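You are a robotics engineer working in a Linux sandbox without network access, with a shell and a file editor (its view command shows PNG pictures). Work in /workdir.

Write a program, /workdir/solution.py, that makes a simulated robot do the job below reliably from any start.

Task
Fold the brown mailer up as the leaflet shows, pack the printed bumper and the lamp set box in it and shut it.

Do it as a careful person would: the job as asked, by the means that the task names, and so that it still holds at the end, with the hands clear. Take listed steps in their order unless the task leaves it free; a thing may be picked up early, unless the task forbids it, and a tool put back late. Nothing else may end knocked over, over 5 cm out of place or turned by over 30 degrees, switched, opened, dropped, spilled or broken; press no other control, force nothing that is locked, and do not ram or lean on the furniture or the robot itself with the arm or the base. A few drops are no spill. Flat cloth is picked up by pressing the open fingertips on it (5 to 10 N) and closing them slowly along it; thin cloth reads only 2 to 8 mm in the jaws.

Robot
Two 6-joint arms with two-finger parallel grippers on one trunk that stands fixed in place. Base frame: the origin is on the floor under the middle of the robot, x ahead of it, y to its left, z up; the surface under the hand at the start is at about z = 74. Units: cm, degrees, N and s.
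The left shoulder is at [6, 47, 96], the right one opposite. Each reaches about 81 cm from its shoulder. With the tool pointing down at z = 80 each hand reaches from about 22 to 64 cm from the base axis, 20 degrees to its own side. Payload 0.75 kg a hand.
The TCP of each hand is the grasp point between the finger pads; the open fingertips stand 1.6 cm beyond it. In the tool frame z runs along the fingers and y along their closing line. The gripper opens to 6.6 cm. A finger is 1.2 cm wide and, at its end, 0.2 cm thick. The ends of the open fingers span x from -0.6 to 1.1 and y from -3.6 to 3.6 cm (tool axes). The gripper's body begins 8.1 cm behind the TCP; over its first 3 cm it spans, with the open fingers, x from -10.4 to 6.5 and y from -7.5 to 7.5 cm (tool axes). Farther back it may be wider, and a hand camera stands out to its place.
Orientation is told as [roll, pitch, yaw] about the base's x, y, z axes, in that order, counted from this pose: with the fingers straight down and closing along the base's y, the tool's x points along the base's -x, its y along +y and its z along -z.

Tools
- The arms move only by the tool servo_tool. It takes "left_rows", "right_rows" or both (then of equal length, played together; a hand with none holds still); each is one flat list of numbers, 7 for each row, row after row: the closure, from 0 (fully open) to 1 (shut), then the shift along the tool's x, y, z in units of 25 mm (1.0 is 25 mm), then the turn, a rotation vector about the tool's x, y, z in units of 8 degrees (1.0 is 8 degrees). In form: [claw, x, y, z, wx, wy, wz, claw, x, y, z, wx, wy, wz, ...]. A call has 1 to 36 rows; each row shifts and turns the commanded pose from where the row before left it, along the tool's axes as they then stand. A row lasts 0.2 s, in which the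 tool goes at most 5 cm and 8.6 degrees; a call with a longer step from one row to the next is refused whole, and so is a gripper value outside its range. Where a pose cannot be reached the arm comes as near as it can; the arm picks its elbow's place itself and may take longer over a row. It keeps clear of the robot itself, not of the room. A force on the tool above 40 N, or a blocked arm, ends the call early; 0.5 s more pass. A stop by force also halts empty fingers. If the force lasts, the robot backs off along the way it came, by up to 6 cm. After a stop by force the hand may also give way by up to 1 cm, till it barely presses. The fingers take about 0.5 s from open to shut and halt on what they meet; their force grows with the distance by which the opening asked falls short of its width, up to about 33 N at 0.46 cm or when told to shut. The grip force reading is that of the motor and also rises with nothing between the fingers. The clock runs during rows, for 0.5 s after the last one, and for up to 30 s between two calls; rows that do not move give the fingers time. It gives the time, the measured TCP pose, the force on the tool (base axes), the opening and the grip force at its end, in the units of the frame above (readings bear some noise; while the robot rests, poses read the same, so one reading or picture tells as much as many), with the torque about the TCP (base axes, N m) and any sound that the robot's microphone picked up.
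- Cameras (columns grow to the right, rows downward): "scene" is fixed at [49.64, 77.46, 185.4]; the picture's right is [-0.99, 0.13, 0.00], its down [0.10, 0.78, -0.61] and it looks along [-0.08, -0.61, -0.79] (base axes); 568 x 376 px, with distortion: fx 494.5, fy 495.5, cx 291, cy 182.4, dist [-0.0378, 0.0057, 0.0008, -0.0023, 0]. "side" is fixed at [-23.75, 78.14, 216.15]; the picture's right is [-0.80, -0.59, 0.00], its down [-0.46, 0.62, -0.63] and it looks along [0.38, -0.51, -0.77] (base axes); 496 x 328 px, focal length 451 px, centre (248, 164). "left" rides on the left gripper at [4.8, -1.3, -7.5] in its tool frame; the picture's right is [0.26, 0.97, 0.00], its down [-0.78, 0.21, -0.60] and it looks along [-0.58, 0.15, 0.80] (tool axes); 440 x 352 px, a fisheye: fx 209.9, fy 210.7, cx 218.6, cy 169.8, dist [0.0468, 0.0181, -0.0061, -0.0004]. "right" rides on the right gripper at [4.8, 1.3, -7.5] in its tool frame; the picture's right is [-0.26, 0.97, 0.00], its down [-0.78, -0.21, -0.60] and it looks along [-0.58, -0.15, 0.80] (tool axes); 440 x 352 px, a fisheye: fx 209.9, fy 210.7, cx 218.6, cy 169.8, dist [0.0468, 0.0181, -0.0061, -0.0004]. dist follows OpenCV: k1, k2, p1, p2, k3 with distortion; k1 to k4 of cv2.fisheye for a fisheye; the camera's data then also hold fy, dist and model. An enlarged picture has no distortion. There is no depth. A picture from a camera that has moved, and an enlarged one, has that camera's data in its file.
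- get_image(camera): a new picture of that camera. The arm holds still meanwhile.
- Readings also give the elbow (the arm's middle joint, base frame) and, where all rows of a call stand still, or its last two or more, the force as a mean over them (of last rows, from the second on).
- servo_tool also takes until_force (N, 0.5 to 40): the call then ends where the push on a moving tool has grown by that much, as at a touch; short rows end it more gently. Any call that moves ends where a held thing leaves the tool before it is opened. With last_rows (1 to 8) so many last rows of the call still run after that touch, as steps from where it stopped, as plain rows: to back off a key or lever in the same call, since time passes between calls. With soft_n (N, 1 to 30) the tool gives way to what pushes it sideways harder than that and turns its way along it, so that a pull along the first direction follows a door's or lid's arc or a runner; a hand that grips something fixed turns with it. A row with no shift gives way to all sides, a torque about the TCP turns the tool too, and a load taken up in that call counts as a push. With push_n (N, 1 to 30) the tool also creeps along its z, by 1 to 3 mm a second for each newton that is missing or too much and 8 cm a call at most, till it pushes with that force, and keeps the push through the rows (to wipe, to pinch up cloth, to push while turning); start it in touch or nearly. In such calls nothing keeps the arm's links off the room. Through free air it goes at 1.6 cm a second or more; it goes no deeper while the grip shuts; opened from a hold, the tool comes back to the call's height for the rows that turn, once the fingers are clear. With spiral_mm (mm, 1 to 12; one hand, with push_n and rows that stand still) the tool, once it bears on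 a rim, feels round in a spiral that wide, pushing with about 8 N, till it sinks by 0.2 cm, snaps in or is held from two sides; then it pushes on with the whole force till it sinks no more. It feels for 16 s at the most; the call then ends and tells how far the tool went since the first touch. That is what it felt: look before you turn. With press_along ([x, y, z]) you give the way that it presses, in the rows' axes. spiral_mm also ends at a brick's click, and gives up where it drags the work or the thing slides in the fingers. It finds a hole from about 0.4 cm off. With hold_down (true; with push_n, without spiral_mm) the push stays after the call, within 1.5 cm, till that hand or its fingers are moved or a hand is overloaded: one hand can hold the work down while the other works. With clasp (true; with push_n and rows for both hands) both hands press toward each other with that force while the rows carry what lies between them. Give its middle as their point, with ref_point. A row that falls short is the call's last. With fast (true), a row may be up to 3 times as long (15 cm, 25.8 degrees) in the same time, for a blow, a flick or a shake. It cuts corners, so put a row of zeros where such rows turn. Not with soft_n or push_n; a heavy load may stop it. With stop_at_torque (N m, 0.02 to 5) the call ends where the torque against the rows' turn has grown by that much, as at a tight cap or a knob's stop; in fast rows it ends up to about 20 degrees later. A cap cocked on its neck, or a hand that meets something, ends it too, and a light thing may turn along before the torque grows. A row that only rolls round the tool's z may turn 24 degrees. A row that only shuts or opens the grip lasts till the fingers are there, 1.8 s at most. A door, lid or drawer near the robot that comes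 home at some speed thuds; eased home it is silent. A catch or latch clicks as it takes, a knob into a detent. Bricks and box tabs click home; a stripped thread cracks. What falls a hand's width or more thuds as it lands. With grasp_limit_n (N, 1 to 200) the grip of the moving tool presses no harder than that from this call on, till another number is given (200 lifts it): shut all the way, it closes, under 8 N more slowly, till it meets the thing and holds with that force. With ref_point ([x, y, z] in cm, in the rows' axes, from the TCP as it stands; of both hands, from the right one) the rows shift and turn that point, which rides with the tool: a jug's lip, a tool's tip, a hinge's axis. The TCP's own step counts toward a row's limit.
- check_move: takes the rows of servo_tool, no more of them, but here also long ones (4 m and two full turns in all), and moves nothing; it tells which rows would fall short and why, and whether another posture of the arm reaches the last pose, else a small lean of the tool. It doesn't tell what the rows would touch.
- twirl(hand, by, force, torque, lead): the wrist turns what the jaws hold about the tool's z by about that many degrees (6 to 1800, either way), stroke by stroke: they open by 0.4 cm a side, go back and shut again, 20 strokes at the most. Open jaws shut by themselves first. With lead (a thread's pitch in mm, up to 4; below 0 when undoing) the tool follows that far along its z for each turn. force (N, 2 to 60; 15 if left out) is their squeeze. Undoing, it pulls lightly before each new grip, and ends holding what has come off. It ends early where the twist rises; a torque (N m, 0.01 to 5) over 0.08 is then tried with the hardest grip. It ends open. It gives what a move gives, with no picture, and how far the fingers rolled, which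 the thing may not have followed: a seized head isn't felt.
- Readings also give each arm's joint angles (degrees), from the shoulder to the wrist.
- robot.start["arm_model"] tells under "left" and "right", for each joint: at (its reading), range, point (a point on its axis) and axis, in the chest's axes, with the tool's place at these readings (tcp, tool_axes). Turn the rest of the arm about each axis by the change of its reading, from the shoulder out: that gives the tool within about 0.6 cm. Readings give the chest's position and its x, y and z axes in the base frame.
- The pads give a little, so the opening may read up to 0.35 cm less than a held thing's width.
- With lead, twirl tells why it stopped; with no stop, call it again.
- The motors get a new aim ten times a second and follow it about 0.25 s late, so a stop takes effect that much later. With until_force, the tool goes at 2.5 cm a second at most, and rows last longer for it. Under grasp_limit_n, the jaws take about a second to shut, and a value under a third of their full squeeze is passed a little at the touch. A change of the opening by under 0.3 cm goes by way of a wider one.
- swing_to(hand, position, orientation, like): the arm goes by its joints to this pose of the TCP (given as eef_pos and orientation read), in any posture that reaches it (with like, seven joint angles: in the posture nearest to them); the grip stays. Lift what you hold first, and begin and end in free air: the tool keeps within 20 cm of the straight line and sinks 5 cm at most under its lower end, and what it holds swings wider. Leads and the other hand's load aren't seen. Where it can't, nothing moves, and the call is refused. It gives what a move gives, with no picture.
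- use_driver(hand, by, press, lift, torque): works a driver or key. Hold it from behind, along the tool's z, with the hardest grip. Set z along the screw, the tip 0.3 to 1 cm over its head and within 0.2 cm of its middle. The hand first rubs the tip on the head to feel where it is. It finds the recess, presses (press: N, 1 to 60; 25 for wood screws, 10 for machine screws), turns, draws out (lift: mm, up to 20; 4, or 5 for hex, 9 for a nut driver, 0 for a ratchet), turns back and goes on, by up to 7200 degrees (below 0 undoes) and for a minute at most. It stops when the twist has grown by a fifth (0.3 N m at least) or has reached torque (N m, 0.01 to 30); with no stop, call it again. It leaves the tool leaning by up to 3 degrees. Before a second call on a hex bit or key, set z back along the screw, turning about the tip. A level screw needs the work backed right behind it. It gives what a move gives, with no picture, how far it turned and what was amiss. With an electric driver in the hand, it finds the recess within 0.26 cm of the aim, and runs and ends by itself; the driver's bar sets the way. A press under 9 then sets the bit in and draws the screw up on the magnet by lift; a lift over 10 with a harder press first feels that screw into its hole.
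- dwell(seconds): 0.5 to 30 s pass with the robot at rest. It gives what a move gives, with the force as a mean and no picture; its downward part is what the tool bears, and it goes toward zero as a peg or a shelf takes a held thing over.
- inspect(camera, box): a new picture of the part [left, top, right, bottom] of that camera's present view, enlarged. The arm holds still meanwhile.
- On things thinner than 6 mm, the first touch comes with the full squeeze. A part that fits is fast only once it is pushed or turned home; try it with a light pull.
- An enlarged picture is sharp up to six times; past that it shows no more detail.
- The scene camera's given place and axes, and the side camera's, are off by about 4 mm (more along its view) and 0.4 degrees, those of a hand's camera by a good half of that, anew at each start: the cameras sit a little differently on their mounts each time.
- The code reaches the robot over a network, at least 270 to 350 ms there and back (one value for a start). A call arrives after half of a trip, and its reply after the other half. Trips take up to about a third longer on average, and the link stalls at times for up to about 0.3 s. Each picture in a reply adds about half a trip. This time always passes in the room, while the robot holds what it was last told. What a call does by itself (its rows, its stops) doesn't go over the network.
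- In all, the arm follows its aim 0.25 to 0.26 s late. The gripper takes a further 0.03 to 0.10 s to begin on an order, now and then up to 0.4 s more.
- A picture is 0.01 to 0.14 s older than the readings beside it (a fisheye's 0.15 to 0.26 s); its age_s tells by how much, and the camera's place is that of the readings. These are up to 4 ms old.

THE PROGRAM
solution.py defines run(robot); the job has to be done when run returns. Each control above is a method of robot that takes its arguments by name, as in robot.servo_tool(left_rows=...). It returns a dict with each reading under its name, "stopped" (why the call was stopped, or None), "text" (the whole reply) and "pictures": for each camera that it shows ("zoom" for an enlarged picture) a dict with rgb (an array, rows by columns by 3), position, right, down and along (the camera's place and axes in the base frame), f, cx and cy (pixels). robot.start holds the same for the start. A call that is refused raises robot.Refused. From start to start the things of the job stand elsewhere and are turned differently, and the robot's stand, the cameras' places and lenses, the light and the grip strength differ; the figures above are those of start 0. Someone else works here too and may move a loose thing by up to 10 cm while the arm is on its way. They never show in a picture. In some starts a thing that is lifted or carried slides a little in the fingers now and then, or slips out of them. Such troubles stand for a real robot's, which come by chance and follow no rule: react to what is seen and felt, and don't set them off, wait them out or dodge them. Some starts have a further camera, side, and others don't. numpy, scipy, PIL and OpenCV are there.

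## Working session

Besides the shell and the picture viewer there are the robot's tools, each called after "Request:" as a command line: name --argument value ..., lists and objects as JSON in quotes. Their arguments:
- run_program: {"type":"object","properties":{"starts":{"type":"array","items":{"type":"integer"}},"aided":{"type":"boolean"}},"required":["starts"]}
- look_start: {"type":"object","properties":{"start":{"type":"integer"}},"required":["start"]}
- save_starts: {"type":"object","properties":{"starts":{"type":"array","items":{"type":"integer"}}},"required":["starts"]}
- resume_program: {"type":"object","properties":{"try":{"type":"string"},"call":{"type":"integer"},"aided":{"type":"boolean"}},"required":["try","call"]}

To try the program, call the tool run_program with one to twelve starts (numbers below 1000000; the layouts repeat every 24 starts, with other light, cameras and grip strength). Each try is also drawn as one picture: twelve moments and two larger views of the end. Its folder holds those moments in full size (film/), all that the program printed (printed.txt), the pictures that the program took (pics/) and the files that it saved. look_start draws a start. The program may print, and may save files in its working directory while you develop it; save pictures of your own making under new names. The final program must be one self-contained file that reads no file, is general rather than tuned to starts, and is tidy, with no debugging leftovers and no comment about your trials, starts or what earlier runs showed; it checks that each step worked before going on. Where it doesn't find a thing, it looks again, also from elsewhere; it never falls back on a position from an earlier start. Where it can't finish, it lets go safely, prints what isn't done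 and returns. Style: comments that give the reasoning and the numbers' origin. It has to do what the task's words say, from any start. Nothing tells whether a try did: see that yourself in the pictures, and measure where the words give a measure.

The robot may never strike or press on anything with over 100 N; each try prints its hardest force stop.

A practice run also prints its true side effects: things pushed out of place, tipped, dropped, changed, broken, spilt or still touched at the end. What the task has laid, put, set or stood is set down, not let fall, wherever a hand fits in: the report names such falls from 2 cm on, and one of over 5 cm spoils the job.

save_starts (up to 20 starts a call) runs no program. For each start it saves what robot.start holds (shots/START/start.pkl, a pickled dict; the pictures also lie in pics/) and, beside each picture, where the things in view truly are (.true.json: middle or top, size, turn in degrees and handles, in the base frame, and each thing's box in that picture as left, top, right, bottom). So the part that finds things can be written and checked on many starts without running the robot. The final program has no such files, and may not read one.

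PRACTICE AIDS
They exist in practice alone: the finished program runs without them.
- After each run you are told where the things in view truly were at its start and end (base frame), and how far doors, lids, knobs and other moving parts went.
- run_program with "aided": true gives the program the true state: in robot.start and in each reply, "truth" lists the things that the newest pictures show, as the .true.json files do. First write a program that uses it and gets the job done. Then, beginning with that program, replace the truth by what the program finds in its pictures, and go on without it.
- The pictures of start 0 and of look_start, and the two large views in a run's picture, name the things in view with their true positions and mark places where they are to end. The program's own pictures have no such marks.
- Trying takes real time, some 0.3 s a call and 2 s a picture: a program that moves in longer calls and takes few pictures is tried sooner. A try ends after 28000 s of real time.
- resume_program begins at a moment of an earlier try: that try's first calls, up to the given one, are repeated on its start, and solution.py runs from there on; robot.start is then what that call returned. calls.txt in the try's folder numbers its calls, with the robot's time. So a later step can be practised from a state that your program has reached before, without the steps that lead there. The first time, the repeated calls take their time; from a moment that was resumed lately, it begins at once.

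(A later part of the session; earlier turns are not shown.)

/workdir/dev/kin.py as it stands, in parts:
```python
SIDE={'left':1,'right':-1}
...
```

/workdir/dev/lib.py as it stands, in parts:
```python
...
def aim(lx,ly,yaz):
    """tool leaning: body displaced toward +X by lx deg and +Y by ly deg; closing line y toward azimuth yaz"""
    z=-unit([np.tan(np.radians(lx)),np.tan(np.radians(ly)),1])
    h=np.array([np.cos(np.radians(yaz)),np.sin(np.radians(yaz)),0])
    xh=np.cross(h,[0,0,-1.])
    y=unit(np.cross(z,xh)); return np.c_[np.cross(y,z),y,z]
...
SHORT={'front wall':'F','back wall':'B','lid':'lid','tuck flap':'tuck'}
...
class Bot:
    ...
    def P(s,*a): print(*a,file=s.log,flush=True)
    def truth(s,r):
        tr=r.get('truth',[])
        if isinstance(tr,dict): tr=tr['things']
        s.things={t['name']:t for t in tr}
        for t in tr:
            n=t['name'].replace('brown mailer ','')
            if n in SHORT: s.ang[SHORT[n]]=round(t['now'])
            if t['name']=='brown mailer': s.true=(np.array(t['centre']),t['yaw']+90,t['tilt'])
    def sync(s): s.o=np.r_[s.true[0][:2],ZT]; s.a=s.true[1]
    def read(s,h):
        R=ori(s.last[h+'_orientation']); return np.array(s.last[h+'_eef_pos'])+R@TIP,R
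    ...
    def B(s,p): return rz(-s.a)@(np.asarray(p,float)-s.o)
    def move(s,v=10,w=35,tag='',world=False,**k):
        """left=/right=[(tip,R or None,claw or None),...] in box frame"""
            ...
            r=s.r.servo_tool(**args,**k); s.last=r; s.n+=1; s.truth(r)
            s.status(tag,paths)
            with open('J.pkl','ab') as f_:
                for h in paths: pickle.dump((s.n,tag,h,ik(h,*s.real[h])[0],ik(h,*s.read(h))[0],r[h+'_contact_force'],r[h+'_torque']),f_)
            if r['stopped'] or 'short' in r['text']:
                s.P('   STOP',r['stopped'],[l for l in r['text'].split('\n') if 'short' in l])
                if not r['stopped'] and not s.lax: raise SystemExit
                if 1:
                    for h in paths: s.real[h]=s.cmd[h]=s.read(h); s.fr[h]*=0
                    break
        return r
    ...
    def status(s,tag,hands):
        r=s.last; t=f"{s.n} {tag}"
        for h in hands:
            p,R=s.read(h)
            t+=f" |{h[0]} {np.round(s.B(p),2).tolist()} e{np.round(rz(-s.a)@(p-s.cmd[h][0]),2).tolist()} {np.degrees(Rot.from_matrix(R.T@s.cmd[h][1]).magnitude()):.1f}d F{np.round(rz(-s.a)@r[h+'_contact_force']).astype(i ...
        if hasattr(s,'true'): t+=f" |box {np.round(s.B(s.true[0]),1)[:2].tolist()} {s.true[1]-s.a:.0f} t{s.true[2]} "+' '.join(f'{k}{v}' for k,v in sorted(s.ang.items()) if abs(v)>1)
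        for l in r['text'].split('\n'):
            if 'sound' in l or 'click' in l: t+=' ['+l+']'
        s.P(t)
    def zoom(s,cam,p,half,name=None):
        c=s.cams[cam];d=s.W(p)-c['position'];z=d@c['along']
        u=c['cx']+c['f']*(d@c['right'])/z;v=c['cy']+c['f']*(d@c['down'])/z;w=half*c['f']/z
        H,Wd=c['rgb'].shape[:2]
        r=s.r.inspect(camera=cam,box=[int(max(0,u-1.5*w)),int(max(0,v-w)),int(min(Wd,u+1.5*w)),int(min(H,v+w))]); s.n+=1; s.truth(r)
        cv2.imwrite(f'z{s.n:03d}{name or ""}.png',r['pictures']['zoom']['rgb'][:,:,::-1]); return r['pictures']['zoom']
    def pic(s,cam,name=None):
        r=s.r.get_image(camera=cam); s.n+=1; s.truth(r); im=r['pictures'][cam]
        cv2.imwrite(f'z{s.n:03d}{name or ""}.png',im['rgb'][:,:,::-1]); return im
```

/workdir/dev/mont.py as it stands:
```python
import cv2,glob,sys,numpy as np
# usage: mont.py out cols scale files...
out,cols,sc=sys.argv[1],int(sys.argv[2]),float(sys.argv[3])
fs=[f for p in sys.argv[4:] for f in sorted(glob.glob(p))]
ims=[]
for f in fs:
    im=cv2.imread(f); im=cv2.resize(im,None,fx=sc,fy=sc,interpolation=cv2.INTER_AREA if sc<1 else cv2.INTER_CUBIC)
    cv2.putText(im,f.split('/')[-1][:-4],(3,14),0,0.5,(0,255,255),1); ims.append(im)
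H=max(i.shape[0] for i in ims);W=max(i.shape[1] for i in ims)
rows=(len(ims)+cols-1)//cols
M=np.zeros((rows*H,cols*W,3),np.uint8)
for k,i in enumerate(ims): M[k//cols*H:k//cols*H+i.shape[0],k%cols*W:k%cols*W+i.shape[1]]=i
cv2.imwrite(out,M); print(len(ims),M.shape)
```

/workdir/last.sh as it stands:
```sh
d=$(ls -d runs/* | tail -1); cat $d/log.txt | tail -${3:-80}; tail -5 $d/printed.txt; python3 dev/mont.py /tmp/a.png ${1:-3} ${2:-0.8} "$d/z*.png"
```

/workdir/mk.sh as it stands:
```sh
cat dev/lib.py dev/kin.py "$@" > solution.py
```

Request:
run_program --starts '[0]' --aided true

```text
start 0: the program ran to its end; ended at 38 s after 23 calls; force stops 2, the hardest at 40 N; side effects: none; picture: runs/013_start0/film.png
truly, at the start (base frame, cm): brown mailer middle [40.6, -0.1, 74.1], turned -122.0 degrees; printed bumper middle [41.0, 29.3, 74.8], turned 50.0 degrees; brown mailer inside top [40.9, -0.3, 74.3], turned -122.0 degrees; lamp set box middle [45.5, -32.8, 74.9], turned -176.0 degrees; brown mailer right back ear middle [41.6, -13.4, 74.1], turned to 0.0 degrees (shut 90.0, open 0.0); brown mailer right wall top middle [32.7, -12.8, 74.1], turned to -0.0 degrees (shut 90.0, open 0.0); brown mailer right inner wall middle [31.0, -15.5, 74.1], turned to -0.0 degrees (shut 90.0, open 0.0); brown mailer right outer wall middle [34.4, -10.0, 74.1], turned to -0.0 degrees (shut 90.0, open 0.0); brown mailer right lid wing middle [49.0, -16.8, 74.1], turned to 0.0 degrees (shut 90.0, open 0.0); brown mailer right front ear middle [28.2, -5.0, 74.1], turned to -0.0 degrees (shut 90.0, open 0.0); brown mailer back wall middle [47.4, -4.3, 74.1], turned to -0.0 degrees (shut 90.0, open 0.0); brown mailer lid middle [54.1, -8.5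, 74.1], turned to -0.0 degrees (shut 90.0, open 0.0); brown mailer left front ear middle [39.5, 13.2, 74.1], turned to -0.0 degrees (shut 90.0, open 0.0); brown mailer front wall middle [33.8, 4.2, 74.1], turned to 0.0 degrees (shut 90.0, open 0.0); brown mailer tuck flap middle [60.5, -12.4, 74.1], turned to -0.0 degrees (shut 90.0, open 0.0); brown mailer left outer wall middle [46.8, 9.9, 74.1], turned to -0.0 degrees (shut 90.0, open 0.0)
truly, at the end (base frame, cm): brown mailer middle [45.7, -2.4, 74.2], turned -124.0 degrees; printed bumper middle [41.0, 29.3, 74.8], turned 50.0 degrees; brown mailer inside top [46.1, -2.6, 74.3], turned -124.0 degrees; lamp set box middle [45.5, -32.8, 74.9], turned -176.0 degrees; brown mailer front wall middle [39.1, 2.1, 74.2], turned to -0.1 degrees (shut 90.0, open 0.0); brown mailer left front ear middle [45.1, 10.9, 74.2], turned to 0.0 degrees (shut 90.0, open 0.0); brown mailer back wall middle [52.4, -6.9, 74.2], turned to 0.0 degrees (shut 90.0, open 0.0); brown mailer left outer wall middle [52.3, 7.4, 74.2], turned to 0.0 degrees (shut 90.0, open 0.0); brown mailer right front ear middle [33.2, -6.9, 74.2], turned to 0.0 degrees (shut 90.0, open 0.0); brown mailer right outer wall middle [39.2, -12.2, 74.2], turned to 0.0 degrees (shut 90.0, open 0.0); brown mailer left wall top middle [54.1, 10.1, 74.2], turned to 0.0 degrees (shut 90.0, open 0.0); brown mailer left back ear middle [58.3, 2.1, 74.2], turned to 0.4 degrees (shut 90.0, open 0.0); brown mailer right back ear middle [46.3, -15.7, 74.2], turned to 0.0 degrees (shut 90.0, open 0.0); brown mailer right wall top middle [37.4, -14.8, 74.2], turned to 0.0 degrees (shut 90.0, open 0.0); brown mailer left inner wall middle [55.8, 12.7, 74.2], turned to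 0.0 degrees (shut 90.0, open 0.0); brown mailer lid middle [59.0, -11.3, 74.1], turned to 0.0 degrees (shut 90.0, open 0.0)
truly, parts that move: brown mailer right back ear turns from 90 (shut) to 0 (open) degrees: 0 at the start, 0 to 0 on the way, 0 at the end; brown mailer right wall top turns from 90 (shut) to 0 (open) degrees: -0 at the start, -0 to -0 on the way, 0 at the end; brown mailer right inner wall turns from 90 (shut) to 0 (open) degrees: -0 at the start, -0 to -0 on the way, -0 at the end; brown mailer right outer wall turns from 90 (shut) to 0 (open) degrees: -0 at the start, -0 to 0.3 on the way, 0 at the end; brown mailer right lid wing turns from 90 (shut) to 0 (open) degrees: 0 at the start, 0 to 0 on the way, 0 at the end; brown mailer right front ear turns from 90 (shut) to 0 (open) degrees: -0 at the start, -0 to 0.1 on the way, 0 at the end; brown mailer back wall turns from 90 (shut) to 0 (open) degrees: -0 at the start, -0 to 0.1 on the way, 0 at the end; brown mailer lid turns from 90 (shut) to 0 (open) degrees: -0 at the start, -0.1 to -0 on the way, 0 at the end
```

```bash
cd /workdir; sh last.sh 4 0.6
```

```text
1 app |l [-12.6, 3.02, 11.78] e[-0.1, 0.02, -0.22] 0.6d F[2, -3, 6] w0.0 |r [2.46, 1.99, 7.71] e[-0.04, -0.01, -0.29] 0.7d F[-3, -18, 4] w0.0 |box [0.0, 0.0] 0 t0 
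2 down |l [-11.91, 3.1, 1.38] e[0.09, 0.1, -0.12] 0.3d F[-10, 5, 6] w0.0 |r [2.31, 1.99, 0.65] e[-0.19, -0.01, -0.05] 0.4d F[-4, -17, 7] w0.0 |box [-0.1, 0.1] 0 t0 
3 z |r [2.39, 2.31, 0.59] e[-0.11, 0.91, 1.79] 1.7d F[-1, 6, 19] w0.0 |box [0.0, 0.4] 0 t0 
5 over0.6 |l [-10.57, 2.77, 0.22] e[-0.25, -0.23, 0.22] 0.3d F[6, -3, -3] w0.0 |box [0.8, 0.1] 0 t0 
   STOP stopped in row 7 (left hand): the force on the tool passed its limit at 40 N (the readings are from after the stop); the commanded pose is now the measured one []
6 lift |l [-10.25, 3.24, 1.09] e[-0.43, 0.24, -0.21] 0.8d F[-2, 2, -9] w0.0 |box [0.7, 0.1] 0 t0 
7  |box [0.7, 0.1] 0 t0 
9 over1.2 |l [-11.62, 2.77, 0.1] e[-1.9, -0.23, 0.1] 0.6d F[2, -1, 0] w0.0 |box [-0.1, -0.1] 0 t0 
   STOP stopped in row 10 (left hand): the force on the tool passed its limit at 40 N (the readings are from after the stop); the commanded pose is now the measured one []
10 lift |l [-9.44, 3.17, 1.22] e[-0.22, 0.17, -0.08] 0.2d F[-12, 8, 6] w0.0 |box [-0.1, -0.1] 0 t0 
11  |box [-0.1, -0.1] 0 t0 
13 over1.2 |l [-9.73, 2.8, 0.17] e[-0.01, -0.2, 0.17] 0.5d F[-13, 6, 10] w0.0 |box [1.2, 0.0] 0 t0 
14 lift |l [-8.37, 3.21, 0.99] e[-0.15, 0.21, -0.31] 0.3d F[-3, 1, -9] w0.0 |box [1.5, 0.1] 0 t0 
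15  |box [1.5, 0.1] 0 t0 
17 over1.0 |l [-9.86, 2.71, 0.13] e[0.06, -0.29, 0.13] 0.5d F[-13, 5, 11] w0.0 |box [1.1, 0.1] -1 t0 
18 lift |l [-9.01, 3.18, 0.99] e[-0.09, 0.18, -0.31] 0.4d F[-2, 0, -8] w0.0 |box [1.3, 0.2] -1 t0 
19  |box [1.3, 0.2] -1 t0 
21 over2 |l [-8.95, 2.97, 0.14] e[-0.03, -0.03, 0.14] 0.5d F[-14, 6, 11] w0.1 |box [2.1, 0.1] -1 t0 
22 lift |l [-8.21, 3.24, 0.68] e[-0.29, 0.24, -0.62] 0.9d F[-6, 2, -9] w0.0 |box [2.2, 0.1] -1 t0 
23  |box [2.2, 0.1] -1 t0 
10 (633, 1056, 3)
```

View /tmp/a.png

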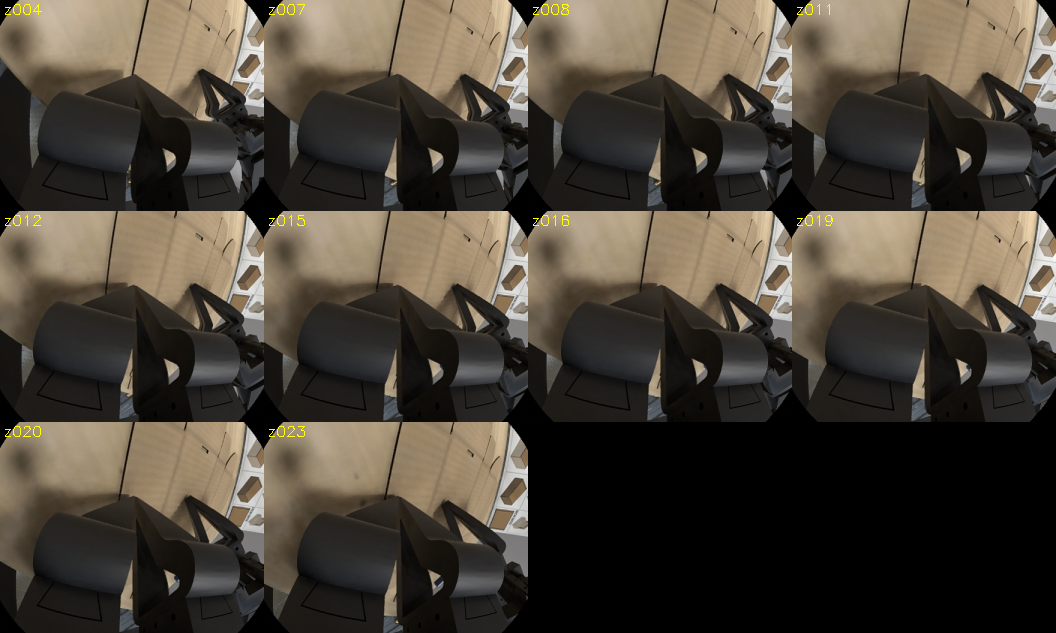

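```bash
cd /workdir
python3 - <<'E'
s=open('dev/lib.py').read()
s=s.replace("for h in paths: s.real[h]=s.cmd[h]=s.read(h); s.fr[h]*=0","for h in s.cmd: s.real[h]=s.cmd[h]=s.read(h); s.fr[h]*=0")
open('dev/lib.py','w').write(s)
E
cat > dev/e1.py <<'E'
def run(robot):
    b=Bot(robot); b.sync()
    RR=aim(5,-30,150); RL=aim(-33,-8,0)
    b.move(right=[((2.5,2,8),RR,1)],left=[((-12.5,3,12),RL,1)],v=20,tag='app')
    def hold():
        b.pic('left'); b.sync()
        b.move(right=[((2.5,2,1.5),),((2.5,2,0.7),),((2.5,1.1,-1.2),)],v=3,tag='hold')
        b.pic('left'); b.sync()
    Z=lambda:b.zoom('scene',(-5,0,2),9)
    def arc(a,r=5.3): return (-5.15-r*np.cos(np.radians(a)),3,r*np.sin(np.radians(a)))
    def look(): b.pic('left'); b.status('',[]); return b.ang['F']>4
    def v1():
        b.move(left=[((-11.5,3,1.5),RL,1),((-11.5,3,0.2),)],v=3,tag='land')
        b.move(left=[((-10.3,3,0.35),)],v=1,tag='push'); look()
        b.move(left=[((-9.9,3,1.5),)],v=2,tag='lift')
    def v2(lim=7):
        R=aim(-10,10,0); y=R[:,1]
        b.move(left=[((-9,3,4),R,0),(np.r_[-11.6,3,1.5]+3.3*y,),(np.r_[-11.6,3,0.1]+3.3*y,)],v=4,tag='land')
        b.move(left=[(None,None,0.45),(None,),(None,),(None,),(None,)],grasp_limit_n=lim,tag='close'); look()
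        b.move(left=[(np.r_[-11.6,3,1.5]+3.3*y,)],v=2,tag='lift')
    hold(); v2(); 
    if not look():
        hold(); v1()
        if not look(): return
    w=b.last['left_width']
    b.move(left=[(np.r_[arc(25,4.2)]+w/2*b.B(b.o+b.cmd['left'][1][:,1]),)],v=3); look()
    b.move(left=[(np.r_[arc(25,4.2)]+3.3*aim(-45,0,0)[:,1],aim(-45,0,0),0)],v=3); look()
    off=3.3*aim(-45,0,0)[:,1]
    for a in(60,90,110):
        b.move(left=[(arc(a,4.2)+off,)],v=3,tag=f'a{a}')
        Z(); b.status('',[])
        if b.ang['F']<10: return
        b.move(left=[(arc(a-20,4.4)+off,),(arc(a-40,4.4)+off,),(arc(max(a-60,15),4.4)+off,)],v=5,tag=f'back')
        Z(); b.status('',[])
        b.move(left=[(arc(a-30,4.4)+off,)],v=5,tag=f'back')
E
sh mk.sh dev/e1.py
```

```text
(no output)
```

Request:
run_program --starts '[0]' --aided true

```text
start 0: the program ran to its end; ended at 33 s after 17 calls; force stops 0; side effects: mailer is still touched; picture: runs/014_start0/film.png
truly, at the start (base frame, cm): brown mailer middle [40.6, -0.1, 74.1], turned -122.0 degrees; printed bumper middle [41.0, 29.3, 74.8], turned 50.0 degrees; brown mailer inside top [40.9, -0.3, 74.3], turned -122.0 degrees; lamp set box middle [45.5, -32.8, 74.9], turned -176.0 degrees; brown mailer right back ear middle [41.6, -13.4, 74.1], turned to 0.0 degrees (shut 90.0, open 0.0); brown mailer right wall top middle [32.7, -12.8, 74.1], turned to -0.0 degrees (shut 90.0, open 0.0); brown mailer right inner wall middle [31.0, -15.5, 74.1], turned to -0.0 degrees (shut 90.0, open 0.0); brown mailer right outer wall middle [34.4, -10.0, 74.1], turned to -0.0 degrees (shut 90.0, open 0.0); brown mailer right lid wing middle [49.0, -16.8, 74.1], turned to 0.0 degrees (shut 90.0, open 0.0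); brown mailer right front ear middle [28.2, -5.0, 74.1], turned to -0.0 degrees (shut 90.0, open 0.0); brown mailer back wall middle [47.4, -4.3, 74.1], turned to -0.0 degrees (shut 90.0, open 0.0); brown mailer lid middle [54.1, -8.5, 74.1], turned to -0.0 degrees (shut 90.0, open 0.0); brown mailer left front ear middle [39.5, 13.2, 74.1], turned to -0.0 degrees (shut 90.0, open 0.0); brown mailer front wall middle [33.8, 4.2, 74.1], turned to 0.0 degrees (shut 90.0, open 0.0); brown mailer tuck flap middle [60.5, -12.4, 74.1], turned to -0.0 degrees (shut 90.0, open 0.0); brown mailer left outer wall middle [46.8, 9.9, 74.1], turned to -0.0 degrees (shut 90.0, open 0.0)
truly, at the end (base frame, cm): brown mailer middle [41.2, -0.5, 74.1], turned -121.0 degrees; printed bumper middle [41.0, 29.3, 74.8], turned 50.0 degrees; brown mailer inside top [41.5, -0.7, 74.3], turned -121.0 degrees; lamp set box middle [45.5, -32.8, 74.9], turned -176.0 degrees; brown mailer front wall middle [34.3, 3.7, 74.1], turned to 0.0 degrees (shut 90.0, open 0.0); brown mailer back wall middle [48.1, -4.7, 74.2], turned to 0.1 degrees (shut 90.0, open 0.0); brown mailer left front ear middle [40.0, 12.8, 74.2], turned to 0.0 degrees (shut 90.0, open 0.0); brown mailer left outer wall middle [47.3, 9.6, 74.2], turned to 0.8 degrees (shut 90.0, open 0.0); brown mailer left back ear middle [53.5, 4.6, 74.2], turned to 0.0 degrees (shut 90.0, open 0.0); brown mailer right front ear middle [28.8, -5.6, 74.2], turned to 0.1 degrees (shut 90.0, open 0.0); brown mailer left wall top middle [48.9, 12.3, 74.2], turned to -0.0 degrees (shut 90.0, open 0.0); brown mailer right outer wall middle [35.1, -10.5, 74.1], turned to 0.0 degrees (shut 90.0, open 0.0); brown mailer right back ear middle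 [42.4, -13.8, 74.2], turned to 0.0 degrees (shut 90.0, open 0.0); brown mailer lid middle [54.8, -8.8, 74.2], turned to -0.1 degrees (shut 90.0, open 0.0); brown mailer left lid wing middle [59.9, -0.4, 74.2], turned to 0.0 degrees (shut 90.0, open 0.0); brown mailer left inner wall middle [50.6, 15.0, 74.3], turned to -0.0 degrees (shut 90.0, open 0.0)
truly, parts that move: brown mailer right back ear turns from 90 (shut) to 0 (open) degrees: 0 at the start, 0 to 0 on the way, 0 at the end; brown mailer right wall top turns from 90 (shut) to 0 (open) degrees: -0 at the start, -0 to -0 on the way, -0 at the end; brown mailer right inner wall turns from 90 (shut) to 0 (open) degrees: -0 at the start, -0 to -0 on the way, -0 at the end; brown mailer right outer wall turns from 90 (shut) to 0 (open) degrees: -0 at the start, -0 to -0 on the way, 0 at the end; brown mailer right lid wing turns from 90 (shut) to 0 (open) degrees: 0 at the start, 0 to 0 on the way, 0 at the end; brown mailer right front ear turns from 90 (shut) to 0 (open) degrees: -0 at the start, -0 to 0.1 on the way, 0.1 at the end; brown mailer back wall turns from 90 (shut) to 0 (open) degrees: -0 at the start, -0 to 0.1 on the way, 0.1 at the end; brown mailer lid turns from 90 (shut) to 0 (open) degrees: -0 at the start, -0.1 to -0 on the way, -0.1 at the end
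```

```bash
cd /workdir; sh last.sh 4 0.6
```

```text
1 app |l [-12.57, 3.02, 11.74] e[-0.07, 0.02, -0.26] 0.4d F[2, -3, 6] w0.0 |r [2.44, 1.94, 7.74] e[-0.06, -0.06, -0.26] 0.5d F[-3, -18, 4] w0.0 |box [0.0, 0.0] 0 t0 
3 hold |r [2.3, 2.13, 0.58] e[-0.2, 1.03, 1.78] 2.2d F[0, 9, 18] w0.0 |box [-0.1, 0.1] 0 t0 
5 land |l [-7.82, 3.03, 1.44] e[0.53, 0.03, 0.77] 1.0d F[-17, 7, 16] w6.6 |box [0.2, 0.0] 0 t0 
6 close |l [-7.71, 2.99, 1.41] e[0.64, -0.01, 0.74] 1.4d F[-8, 3, 13] w3.6 |box [0.2, 0.0] 0 t0 
7  |box [0.2, 0.0] 0 t0 
8 lift |l [-8.12, 3.28, 1.91] e[0.23, 0.28, -0.17] 0.4d F[8, -4, -8] w3.6 |box [0.2, 0.0] 0 t0 
9  |box [0.2, 0.0] 0 t0 
11 hold |r [2.62, 2.11, 0.58] e[0.12, 1.01, 1.78] 2.1d F[0, 6, 20] w0.0 |box [0.1, -0.2] 0 t0 
13 land |l [-11.42, 2.91, 0.19] e[0.08, -0.09, -0.01] 0.4d F[-6, 4, 7] w0.1 |box [0.0, 0.0] 0 t0 
14 push |l [-10.67, 2.82, 0.17] e[-0.37, -0.18, -0.18] 0.4d F[-21, 8, 11] w0.0 |box [0.4, -0.0] 1 t0 
15  |box [0.4, -0.0] 1 t0 
16 lift |l [-9.88, 3.33, 1.39] e[0.02, 0.33, -0.11] 0.7d F[-2, 2, -8] w0.1 |box [0.4, 0.0] 1 t0 
17  |box [0.4, 0.0] 1 t0 
8 (422, 1056, 3)
```

View /tmp/a.png

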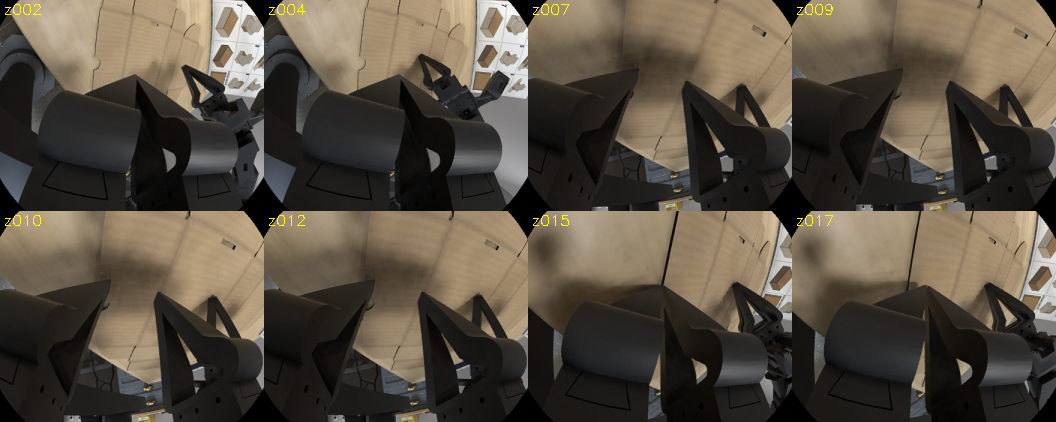

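```bash
cd /workdir; python3 - <<'E'
s=open('dev/lib.py').read()
s=s.replace("s.ang[SHORT[n]]=round(t['now'])","s.ang[SHORT[n]]=round(t['now'],1) if abs(t['now'])<10 else round(t['now'])").replace("if abs(v)>1)","if abs(v)>0.9)")
s=s.replace("    def pic(s","""    def hz(s,h,p,half=40):
        sg=SIDE[h]; cr,cd,ca=[np.array(v) for v in([0.26*sg,0.97,0],[-0.78,0.21*sg,-0.6],[-0.58,0.15*sg,0.8])]
        d=np.array(p)-[4.8,-1.3*sg,-7.5]; x,y,z=d@cr,d@cd,d@ca; r=np.hypot(x,y); t=np.arctan2(r,z); t*=1+0.047*t*t
        u,v=219+210*t*x/r,170+210*t*y/r
        r=s.r.inspect(camera=h,box=[int(u-half*1.25),int(v-half),int(u+half*1.25),int(v+half)]); s.n+=1; s.truth(r)
        cv2.imwrite(f'z{s.n:03d}.png',r['pictures']['zoom']['rgb'][:,:,::-1]); return r['pictures']['zoom']
    def pic(s""")
open('dev/lib.py','w').write(s)
E
cat > dev/e1.py <<'E'
def run(robot):
    b=Bot(robot); b.sync()
    RR=aim(5,-30,150); RL=aim(-20,10,0)
    b.move(right=[((2.5,2,8),RR,1)],left=[((-10,3,12),RL,0)],v=20,tag='app')
    def hold():
        b.pic('left'); b.sync()
        b.move(right=[((2.5,2,1.5),),((2.5,2,0.7),),((2.5,1.1,-1.2),)],v=3,tag='hold')
        b.pic('left'); b.sync()
    def look(): b.hz('left',(0.25,-b.last['left_width']/2,1.6),30); return b.ang['F']>4
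    hold()
    y=RL[:,1]; o=3.3*y
    b.move(left=[(o+(-11.9,4,1.5),)],v=6,tag='land')
    b.move(left=[(o+(-11.9,4,0.1),)],v=1.5,tag='land'); look()
    b.move(left=[(None,None,0.6),(None,),(None,),(None,),(None,)],grasp_limit_n=8,tag='close'); look()
    b.P(b.last['left_grasp_force'])
    for z in(0.2,0.4,0.6,0.9,1.3,2):
        b.move(left=[(o+(-11.9,4,z),)],v=1,tag=f'lift{z}'); look()
E
sh mk.sh dev/e1.py
```

```text
(no output)
```

Request:
run_program --starts '[0]' --aided true

```text
start 0: the program ran to its end; ended at 32 s after 21 calls; force stops 0; side effects: mailer is still touched; picture: runs/015_start0/film.png
truly, at the start (base frame, cm): brown mailer middle [40.6, -0.1, 74.1], turned -122.0 degrees; printed bumper middle [41.0, 29.3, 74.8], turned 50.0 degrees; brown mailer inside top [40.9, -0.3, 74.3], turned -122.0 degrees; lamp set box middle [45.5, -32.8, 74.9], turned -176.0 degrees; brown mailer right back ear middle [41.6, -13.4, 74.1], turned to 0.0 degrees (shut 90.0, open 0.0); brown mailer right wall top middle [32.7, -12.8, 74.1], turned to -0.0 degrees (shut 90.0, open 0.0); brown mailer right inner wall middle [31.0, -15.5, 74.1], turned to -0.0 degrees (shut 90.0, open 0.0); brown mailer right outer wall middle [34.4, -10.0, 74.1], turned to -0.0 degrees (shut 90.0, open 0.0); brown mailer right lid wing middle [49.0, -16.8, 74.1], turned to 0.0 degrees (shut 90.0, open 0.0); brown mailer right front ear middle [28.2, -5.0, 74.1], turned to -0.0 degrees (shut 90.0, open 0.0); brown mailer back wall middle [47.4, -4.3, 74.1], turned to -0.0 degrees (shut 90.0, open 0.0); brown mailer lid middle [54.1, -8.5, 74.1], turned to -0.0 degrees (shut 90.0, open 0.0); brown mailer left front ear middle [39.5, 13.2, 74.1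], turned to -0.0 degrees (shut 90.0, open 0.0); brown mailer front wall middle [33.8, 4.2, 74.1], turned to 0.0 degrees (shut 90.0, open 0.0); brown mailer tuck flap middle [60.5, -12.4, 74.1], turned to -0.0 degrees (shut 90.0, open 0.0); brown mailer left outer wall middle [46.8, 9.9, 74.1], turned to -0.0 degrees (shut 90.0, open 0.0)
truly, at the end (base frame, cm): brown mailer middle [41.2, -0.2, 74.1], turned -123.0 degrees; printed bumper middle [41.0, 29.3, 74.8], turned 50.0 degrees; brown mailer inside top [41.6, -0.5, 74.3], turned -123.0 degrees; lamp set box middle [45.5, -32.8, 74.9], turned -176.0 degrees; brown mailer front wall middle [34.5, 4.2, 74.1], turned to 0.0 degrees (shut 90.0, open 0.0); brown mailer back wall middle [48.0, -4.7, 74.2], turned to 0.1 degrees (shut 90.0, open 0.0); brown mailer left front ear middle [40.6, 13.1, 74.2], turned to 0.4 degrees (shut 90.0, open 0.0); brown mailer left outer wall middle [47.7, 9.6, 74.2], turned to 0.3 degrees (shut 90.0, open 0.0); brown mailer left back ear middle [53.7, 4.4, 74.2], turned to 0.3 degrees (shut 90.0, open 0.0); brown mailer right outer wall middle [34.7, -10.1, 74.2], turned to 0.3 degrees (shut 90.0, open 0.0); brown mailer right back ear middle [41.9, -13.6, 74.2], turned to 0.0 degrees (shut 90.0, open 0.0); brown mailer left wall top middle [49.5, 12.3, 74.2], turned to -0.0 degrees (shut 90.0, open 0.0); brown mailer lid middle [54.5, -9.0, 74.2], turned to -0.0 degrees (shut 90.0, open 0.0); brown mailer right front ear middle [28.7, -4.8, 74.2], turned to 0.0 degrees (shut 90.0, open 0.0); brown mailer left lid wing middle [60.0, -0.9, 74.2], turned to 0.1 degrees (shut 90.0, open 0.0); brown mailer right wall top middle [33.0, -12.8, 74.2], turned to -0.0 degrees (shut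 90.0, open 0.0)
truly, parts that move: brown mailer right back ear turns from 90 (shut) to 0 (open) degrees: 0 at the start, 0 to 0 on the way, 0 at the end; brown mailer right wall top turns from 90 (shut) to 0 (open) degrees: -0 at the start, -0 to -0 on the way, -0 at the end; brown mailer right inner wall turns from 90 (shut) to 0 (open) degrees: -0 at the start, -0 to -0 on the way, -0 at the end; brown mailer right outer wall turns from 90 (shut) to 0 (open) degrees: -0 at the start, -0 to 0.3 on the way, 0.3 at the end; brown mailer right lid wing turns from 90 (shut) to 0 (open) degrees: 0 at the start, 0 to 0 on the way, 0 at the end; brown mailer right front ear turns from 90 (shut) to 0 (open) degrees: -0 at the start, -0 to -0 on the way, 0 at the end; brown mailer back wall turns from 90 (shut) to 0 (open) degrees: -0 at the start, -0 to 0.1 on the way, 0.1 at the end; brown mailer lid turns from 90 (shut) to 0 (open) degrees: -0 at the start, -0 to -0 on the way, -0 at the end
```

```bash
cd /workdir; sh last.sh 5 0.6
```

```text
1 app |l [-10.06, 3.12, 11.76] e[-0.06, 0.12, -0.24] 0.4d F[2, -3, 6] w6.6 |r [2.48, 1.99, 7.73] e[-0.02, -0.01, -0.27] 0.5d F[-1, -17, 3] w0.0 |box [0.0, 0.0] 0 t0 
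3 hold |r [2.39, 2.12, 0.59] e[-0.11, 1.02, 1.79] 2.1d F[0, 8, 18] w0.0 |box [-0.0, 0.2] 0 t0 
5 land |l [-8.73, 4.06, 2.61] e[0.07, 0.06, -0.02] 0.6d F[-13, 4, 6] w6.6 |box [0.0, 0.0] 0 t0 
6 land |l [-8.37, 3.96, 1.44] e[0.43, -0.04, 0.21] 0.4d F[1, -1, 5] w6.6 |box [0.0, 0.0] 0 t0 
8 close |l [-8.52, 3.94, 1.05] e[0.28, -0.06, -0.18] 0.3d F[-3, 0, 2] w3.1 |box [0.6, 0.0] -1 t0 
0.2
10 lift0.2 |l [-8.61, 4.11, 1.3] e[0.19, 0.11, -0.03] 0.5d F[7, -2, -10] w2.7 |box [0.6, 0.0] -1 t0 
12 lift0.4 |l [-8.54, 4.07, 1.64] e[0.26, 0.07, 0.11] 0.3d F[8, -4, -10] w2.7 |box [0.6, 0.0] -1 t0 
14 lift0.6 |l [-8.6, 4.07, 1.75] e[0.2, 0.07, 0.02] 0.4d F[5, -2, -10] w2.7 |box [0.6, 0.0] -1 t0 
16 lift0.9 |l [-8.58, 4.05, 2.04] e[0.22, 0.05, 0.01] 0.3d F[6, -1, -10] w2.7 |box [0.6, 0.0] -1 t0 
18 lift1.3 |l [-8.57, 4.04, 2.44] e[0.23, 0.04, 0.01] 0.2d F[7, -2, -10] w2.7 |box [0.6, 0.0] -1 t0 
20 lift2 |l [-8.59, 4.07, 3.12] e[0.21, 0.07, -0.01] 0.2d F[4, -3, -9] w2.7 |box [0.6, 0.0] -1 t0 
10 (528, 1320, 3)
```

View /tmp/a.png

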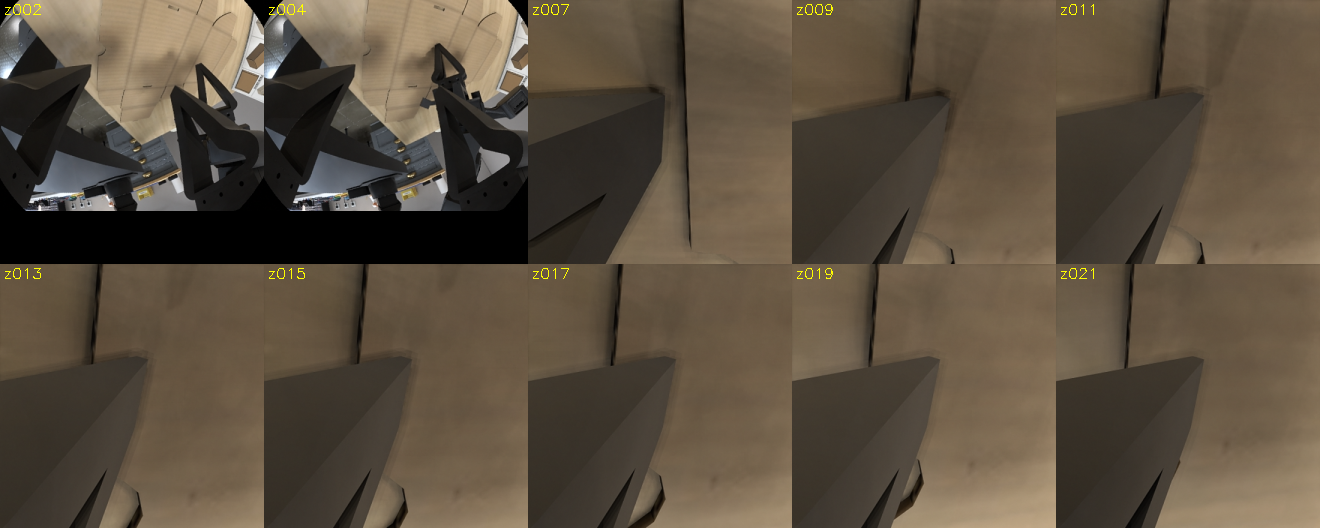

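```bash
cd /workdir; cat > dev/e1.py <<'E'
def run(robot):
    b=Bot(robot); b.sync()
    RR=aim(10,-30,150); RL=aim(-7,0,0)
    b.move(right=[((2.5,-3,8),RR,1)],left=[((-10,4,12),RL,0)],v=20,tag='app')
    def hold():
        b.pic('left'); b.sync()
        b.move(right=[((3,-1,1.5),),((3,-1,0.7),),((3.3,-2.1,-1.6),)],v=3,tag='hold')
        b.pic('left'); b.sync()
    def look(): b.hz('left',(0.25,-b.last['left_width']/2,1.6),30); b.P('    F',b.ang['F'],b.last['left_grasp_force']); return b.ang['F']>4
    hold()
    y=RL[:,1]; o=3.3*y
    b.move(left=[(o+(-11.9,3,1.5),)],v=6,tag='land')
    b.move(left=[(o+(-11.9,3,-0.2),)],v=1.5,tag='land'); look()
    b.move(left=[(None,None,0.7),(None,),(None,),(None,),(None,)],grasp_limit_n=8,tag='close'); look()
    for z in(0.1,0.3,0.6,0.9,1.3,2):
        b.move(left=[(o+(-11.9,3,z),)],v=1,tag=f'lift{z}'); look()
E
sh mk.sh dev/e1.py
```

```text
(no output)
```

Request:
run_program --starts '[0]' --aided true

```text
start 0: the program ran to its end; ended at 39 s after 21 calls; force stops 0; side effects: mailer is still touched; picture: runs/016_start0/film.png
truly, at the start (base frame, cm): brown mailer middle [40.6, -0.1, 74.1], turned -122.0 degrees; printed bumper middle [41.0, 29.3, 74.8], turned 50.0 degrees; brown mailer inside top [40.9, -0.3, 74.3], turned -122.0 degrees; lamp set box middle [45.5, -32.8, 74.9], turned -176.0 degrees; brown mailer right back ear middle [41.6, -13.4, 74.1], turned to 0.0 degrees (shut 90.0, open 0.0); brown mailer right wall top middle [32.7, -12.8, 74.1], turned to -0.0 degrees (shut 90.0, open 0.0); brown mailer right inner wall middle [31.0, -15.5, 74.1], turned to -0.0 degrees (shut 90.0, open 0.0); brown mailer right outer wall middle [34.4, -10.0, 74.1], turned to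 -0.0 degrees (shut 90.0, open 0.0); brown mailer right lid wing middle [49.0, -16.8, 74.1], turned to 0.0 degrees (shut 90.0, open 0.0); brown mailer right front ear middle [28.2, -5.0, 74.1], turned to -0.0 degrees (shut 90.0, open 0.0); brown mailer back wall middle [47.4, -4.3, 74.1], turned to -0.0 degrees (shut 90.0, open 0.0); brown mailer lid middle [54.1, -8.5, 74.1], turned to -0.0 degrees (shut 90.0, open 0.0); brown mailer left front ear middle [39.5, 13.2, 74.1], turned to -0.0 degrees (shut 90.0, open 0.0); brown mailer front wall middle [33.8, 4.2, 74.1], turned to 0.0 degrees (shut 90.0, open 0.0); brown mailer tuck flap middle [60.5, -12.4, 74.1], turned to -0.0 degrees (shut 90.0, open 0.0); brown mailer left outer wall middle [46.8, 9.9, 74.1], turned to -0.0 degrees (shut 90.0, open 0.0)
truly, at the end (base frame, cm): brown mailer middle [41.2, -0.3, 74.1], turned -124.0 degrees; printed bumper middle [41.0, 29.3, 74.8], turned 50.0 degrees; brown mailer inside top [41.6, -0.5, 74.3], turned -124.0 degrees; lamp set box middle [45.5, -32.8, 74.9], turned -176.0 degrees; brown mailer front wall middle [34.6, 4.2, 74.2], turned to 0.8 degrees (shut 90.0, open 0.0); brown mailer back wall middle [47.9, -4.8, 74.2], turned to 0.2 degrees (shut 90.0, open 0.0); brown mailer left front ear middle [40.7, 13.1, 74.2], turned to 0.2 degrees (shut 90.0, open 0.0); brown mailer right back ear middle [41.8, -13.6, 74.2], turned to 0.0 degrees (shut 90.0, open 0.0); brown mailer right outer wall middle [34.7, -10.0, 74.2], turned to 0.9 degrees (shut 90.0, open 0.0); brown mailer right front ear middle [28.7, -4.7, 74.2], turned to 0.0 degrees (shut 90.0, open 0.0); brown mailer lid middle [54.5, -9.2, 74.2], turned to -0.2 degrees (shut 90.0, open 0.0); brown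 mailer left back ear middle [53.8, 4.2, 74.2], turned to 0.3 degrees (shut 90.0, open 0.0); brown mailer right wall top middle [32.9, -12.7, 74.2], turned to -0.0 degrees (shut 90.0, open 0.0); brown mailer left outer wall middle [47.8, 9.5, 74.2], turned to 0.1 degrees (shut 90.0, open 0.0); brown mailer right lid wing middle [49.0, -17.3, 74.2], turned to -0.0 degrees (shut 90.0, open 0.0); brown mailer right inner wall middle [31.1, -15.3, 74.3], turned to -0.0 degrees (shut 90.0, open 0.0)
truly, parts that move: brown mailer right back ear turns from 90 (shut) to 0 (open) degrees: 0 at the start, 0 to 0 on the way, 0 at the end; brown mailer right wall top turns from 90 (shut) to 0 (open) degrees: -0 at the start, -0 to -0 on the way, -0 at the end; brown mailer right inner wall turns from 90 (shut) to 0 (open) degrees: -0 at the start, -0 to -0 on the way, -0 at the end; brown mailer right outer wall turns from 90 (shut) to 0 (open) degrees: -0 at the start, -0 to 0.9 on the way, 0.9 at the end; brown mailer right lid wing turns from 90 (shut) to 0 (open) degrees: 0 at the start, 0 to 0 on the way, -0 at the end; brown mailer right front ear turns from 90 (shut) to 0 (open) degrees: -0 at the start, -0 to -0 on the way, 0 at the end; brown mailer back wall turns from 90 (shut) to 0 (open) degrees: -0 at the start, -0 to 0.2 on the way, 0.2 at the end; brown mailer lid turns from 90 (shut) to 0 (open) degrees: -0 at the start, -0.2 to -0 on the way, -0.2 at the end
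```

```bash
cd /workdir; sh last.sh 5 0.6
```

```text
1 app |l [-10.2, 3.86, 11.7] e[-0.2, -0.14, -0.3] 0.4d F[1, -1, 6] w6.6 |r [2.43, -3.02, 7.83] e[-0.07, -0.02, -0.17] 0.4d F[-2, -14, 4] w0.0 |box [0.0, 0.0] 0 t0 
3 hold |r [2.93, -0.91, 0.65] e[-0.37, 1.19, 2.25] 2.5d F[-1, 5, 23] w0.0 |box [-0.1, 0.1] 0 t0 
5 land |l [-8.62, 3.02, 1.75] e[-0.0, 0.02, -0.15] 0.4d F[-15, 7, 4] w6.6 |box [0.1, 0.1] 0 t0 
6 land |l [-8.48, 2.89, 0.52] e[0.14, -0.11, 0.32] 0.4d F[-7, 4, 14] w6.6 |box [0.1, 0.1] 0 t0 
    F 0.0 0.0
8 close |l [-8.76, 2.85, 0.43] e[-0.14, -0.15, 0.23] 0.8d F[-9, 4, 17] w5.5 |box [0.1, 0.1] 0 t0 
    F 0.0 4.6
10 lift0.1 |l [-8.97, 2.72, 0.39] e[-0.35, -0.28, -0.11] 0.6d F[11, -6, -5] w4.0 |box [0.2, 0.1] 0 t0 
    F 0.1 2.1
12 lift0.3 |l [-9.22, 2.79, 0.32] e[-0.59, -0.21, -0.38] 1.0d F[6, -4, -8] w2.5 |box [0.5, 0.1] -2 t0 
    F 0.2 3.2
14 lift0.6 |l [-9.31, 2.81, 0.34] e[-0.69, -0.19, -0.66] 1.3d F[-2, -1, -8] w2.1 |box [0.7, 0.1] -2 t0 
    F 0.7 2.2
16 lift0.9 |l [-9.06, 2.82, 0.8] e[-0.44, -0.18, -0.5] 1.0d F[-1, -1, -8] w2.0 |box [0.7, 0.1] -2 t0 
    F 0.8 0.0
18 lift1.3 |l [-9.0, 2.87, 1.29] e[-0.37, -0.13, -0.41] 0.9d F[-2, 0, -9] w2.0 |box [0.7, 0.1] -2 t0 
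    F 0.8 0.1
20 lift2 |l [-8.79, 2.79, 2.1] e[-0.17, -0.21, -0.3] 0.8d F[1, -1, -8] w2.0 |box [0.7, 0.1] -2 t0 
    F 0.8 0.0
10 (528, 1320, 3)
```

View /tmp/a.png

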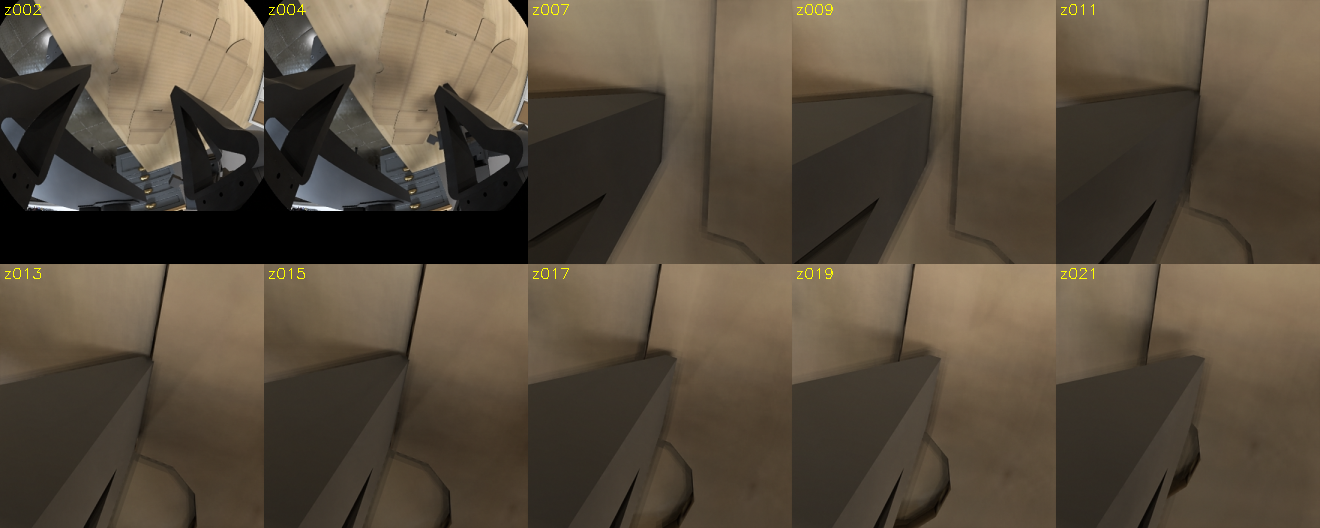

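```bash
cd /workdir
cat > dev/e1.py <<'E'
def run(robot):
    b=Bot(robot); b.sync()
    RL=aim(-3.5,0,0)
    b.move(left=[((-8,3,12),RL,0)],v=20,tag='app')
    def look(): b.pic('left'); b.P('    F',b.ang['F'],b.last['left_grasp_force']); return b.ang['F']>4
    y=RL[:,1]; o=3.3*y
    b.move(left=[(o+(-11.3,3,1.5),)],v=6,tag='land')
    b.move(left=[(o+(-11.3,3,-0.2),)],v=1.5,tag='land'); look()
    b.move(left=[(o+(-11.3,3,-1.3),)],v=1.5,tag='press')
    b.move(left=[(None,None,0.3),(None,),(None,),(None,),(None,)],grasp_limit_n=20,tag='close'); look()
    A=np.array(o+(-11.3,3,-1.3))+3.0*y
    for a in(0,3,6,10,15,22,30):
        R=aim(a,0,0)
        b.move(left=[(A-3.0*R[:,1],R)],v=1,w=8,tag=f'rot{a}'); look()
E
sh mk.sh dev/e1.py
```

```text
(no output)
```

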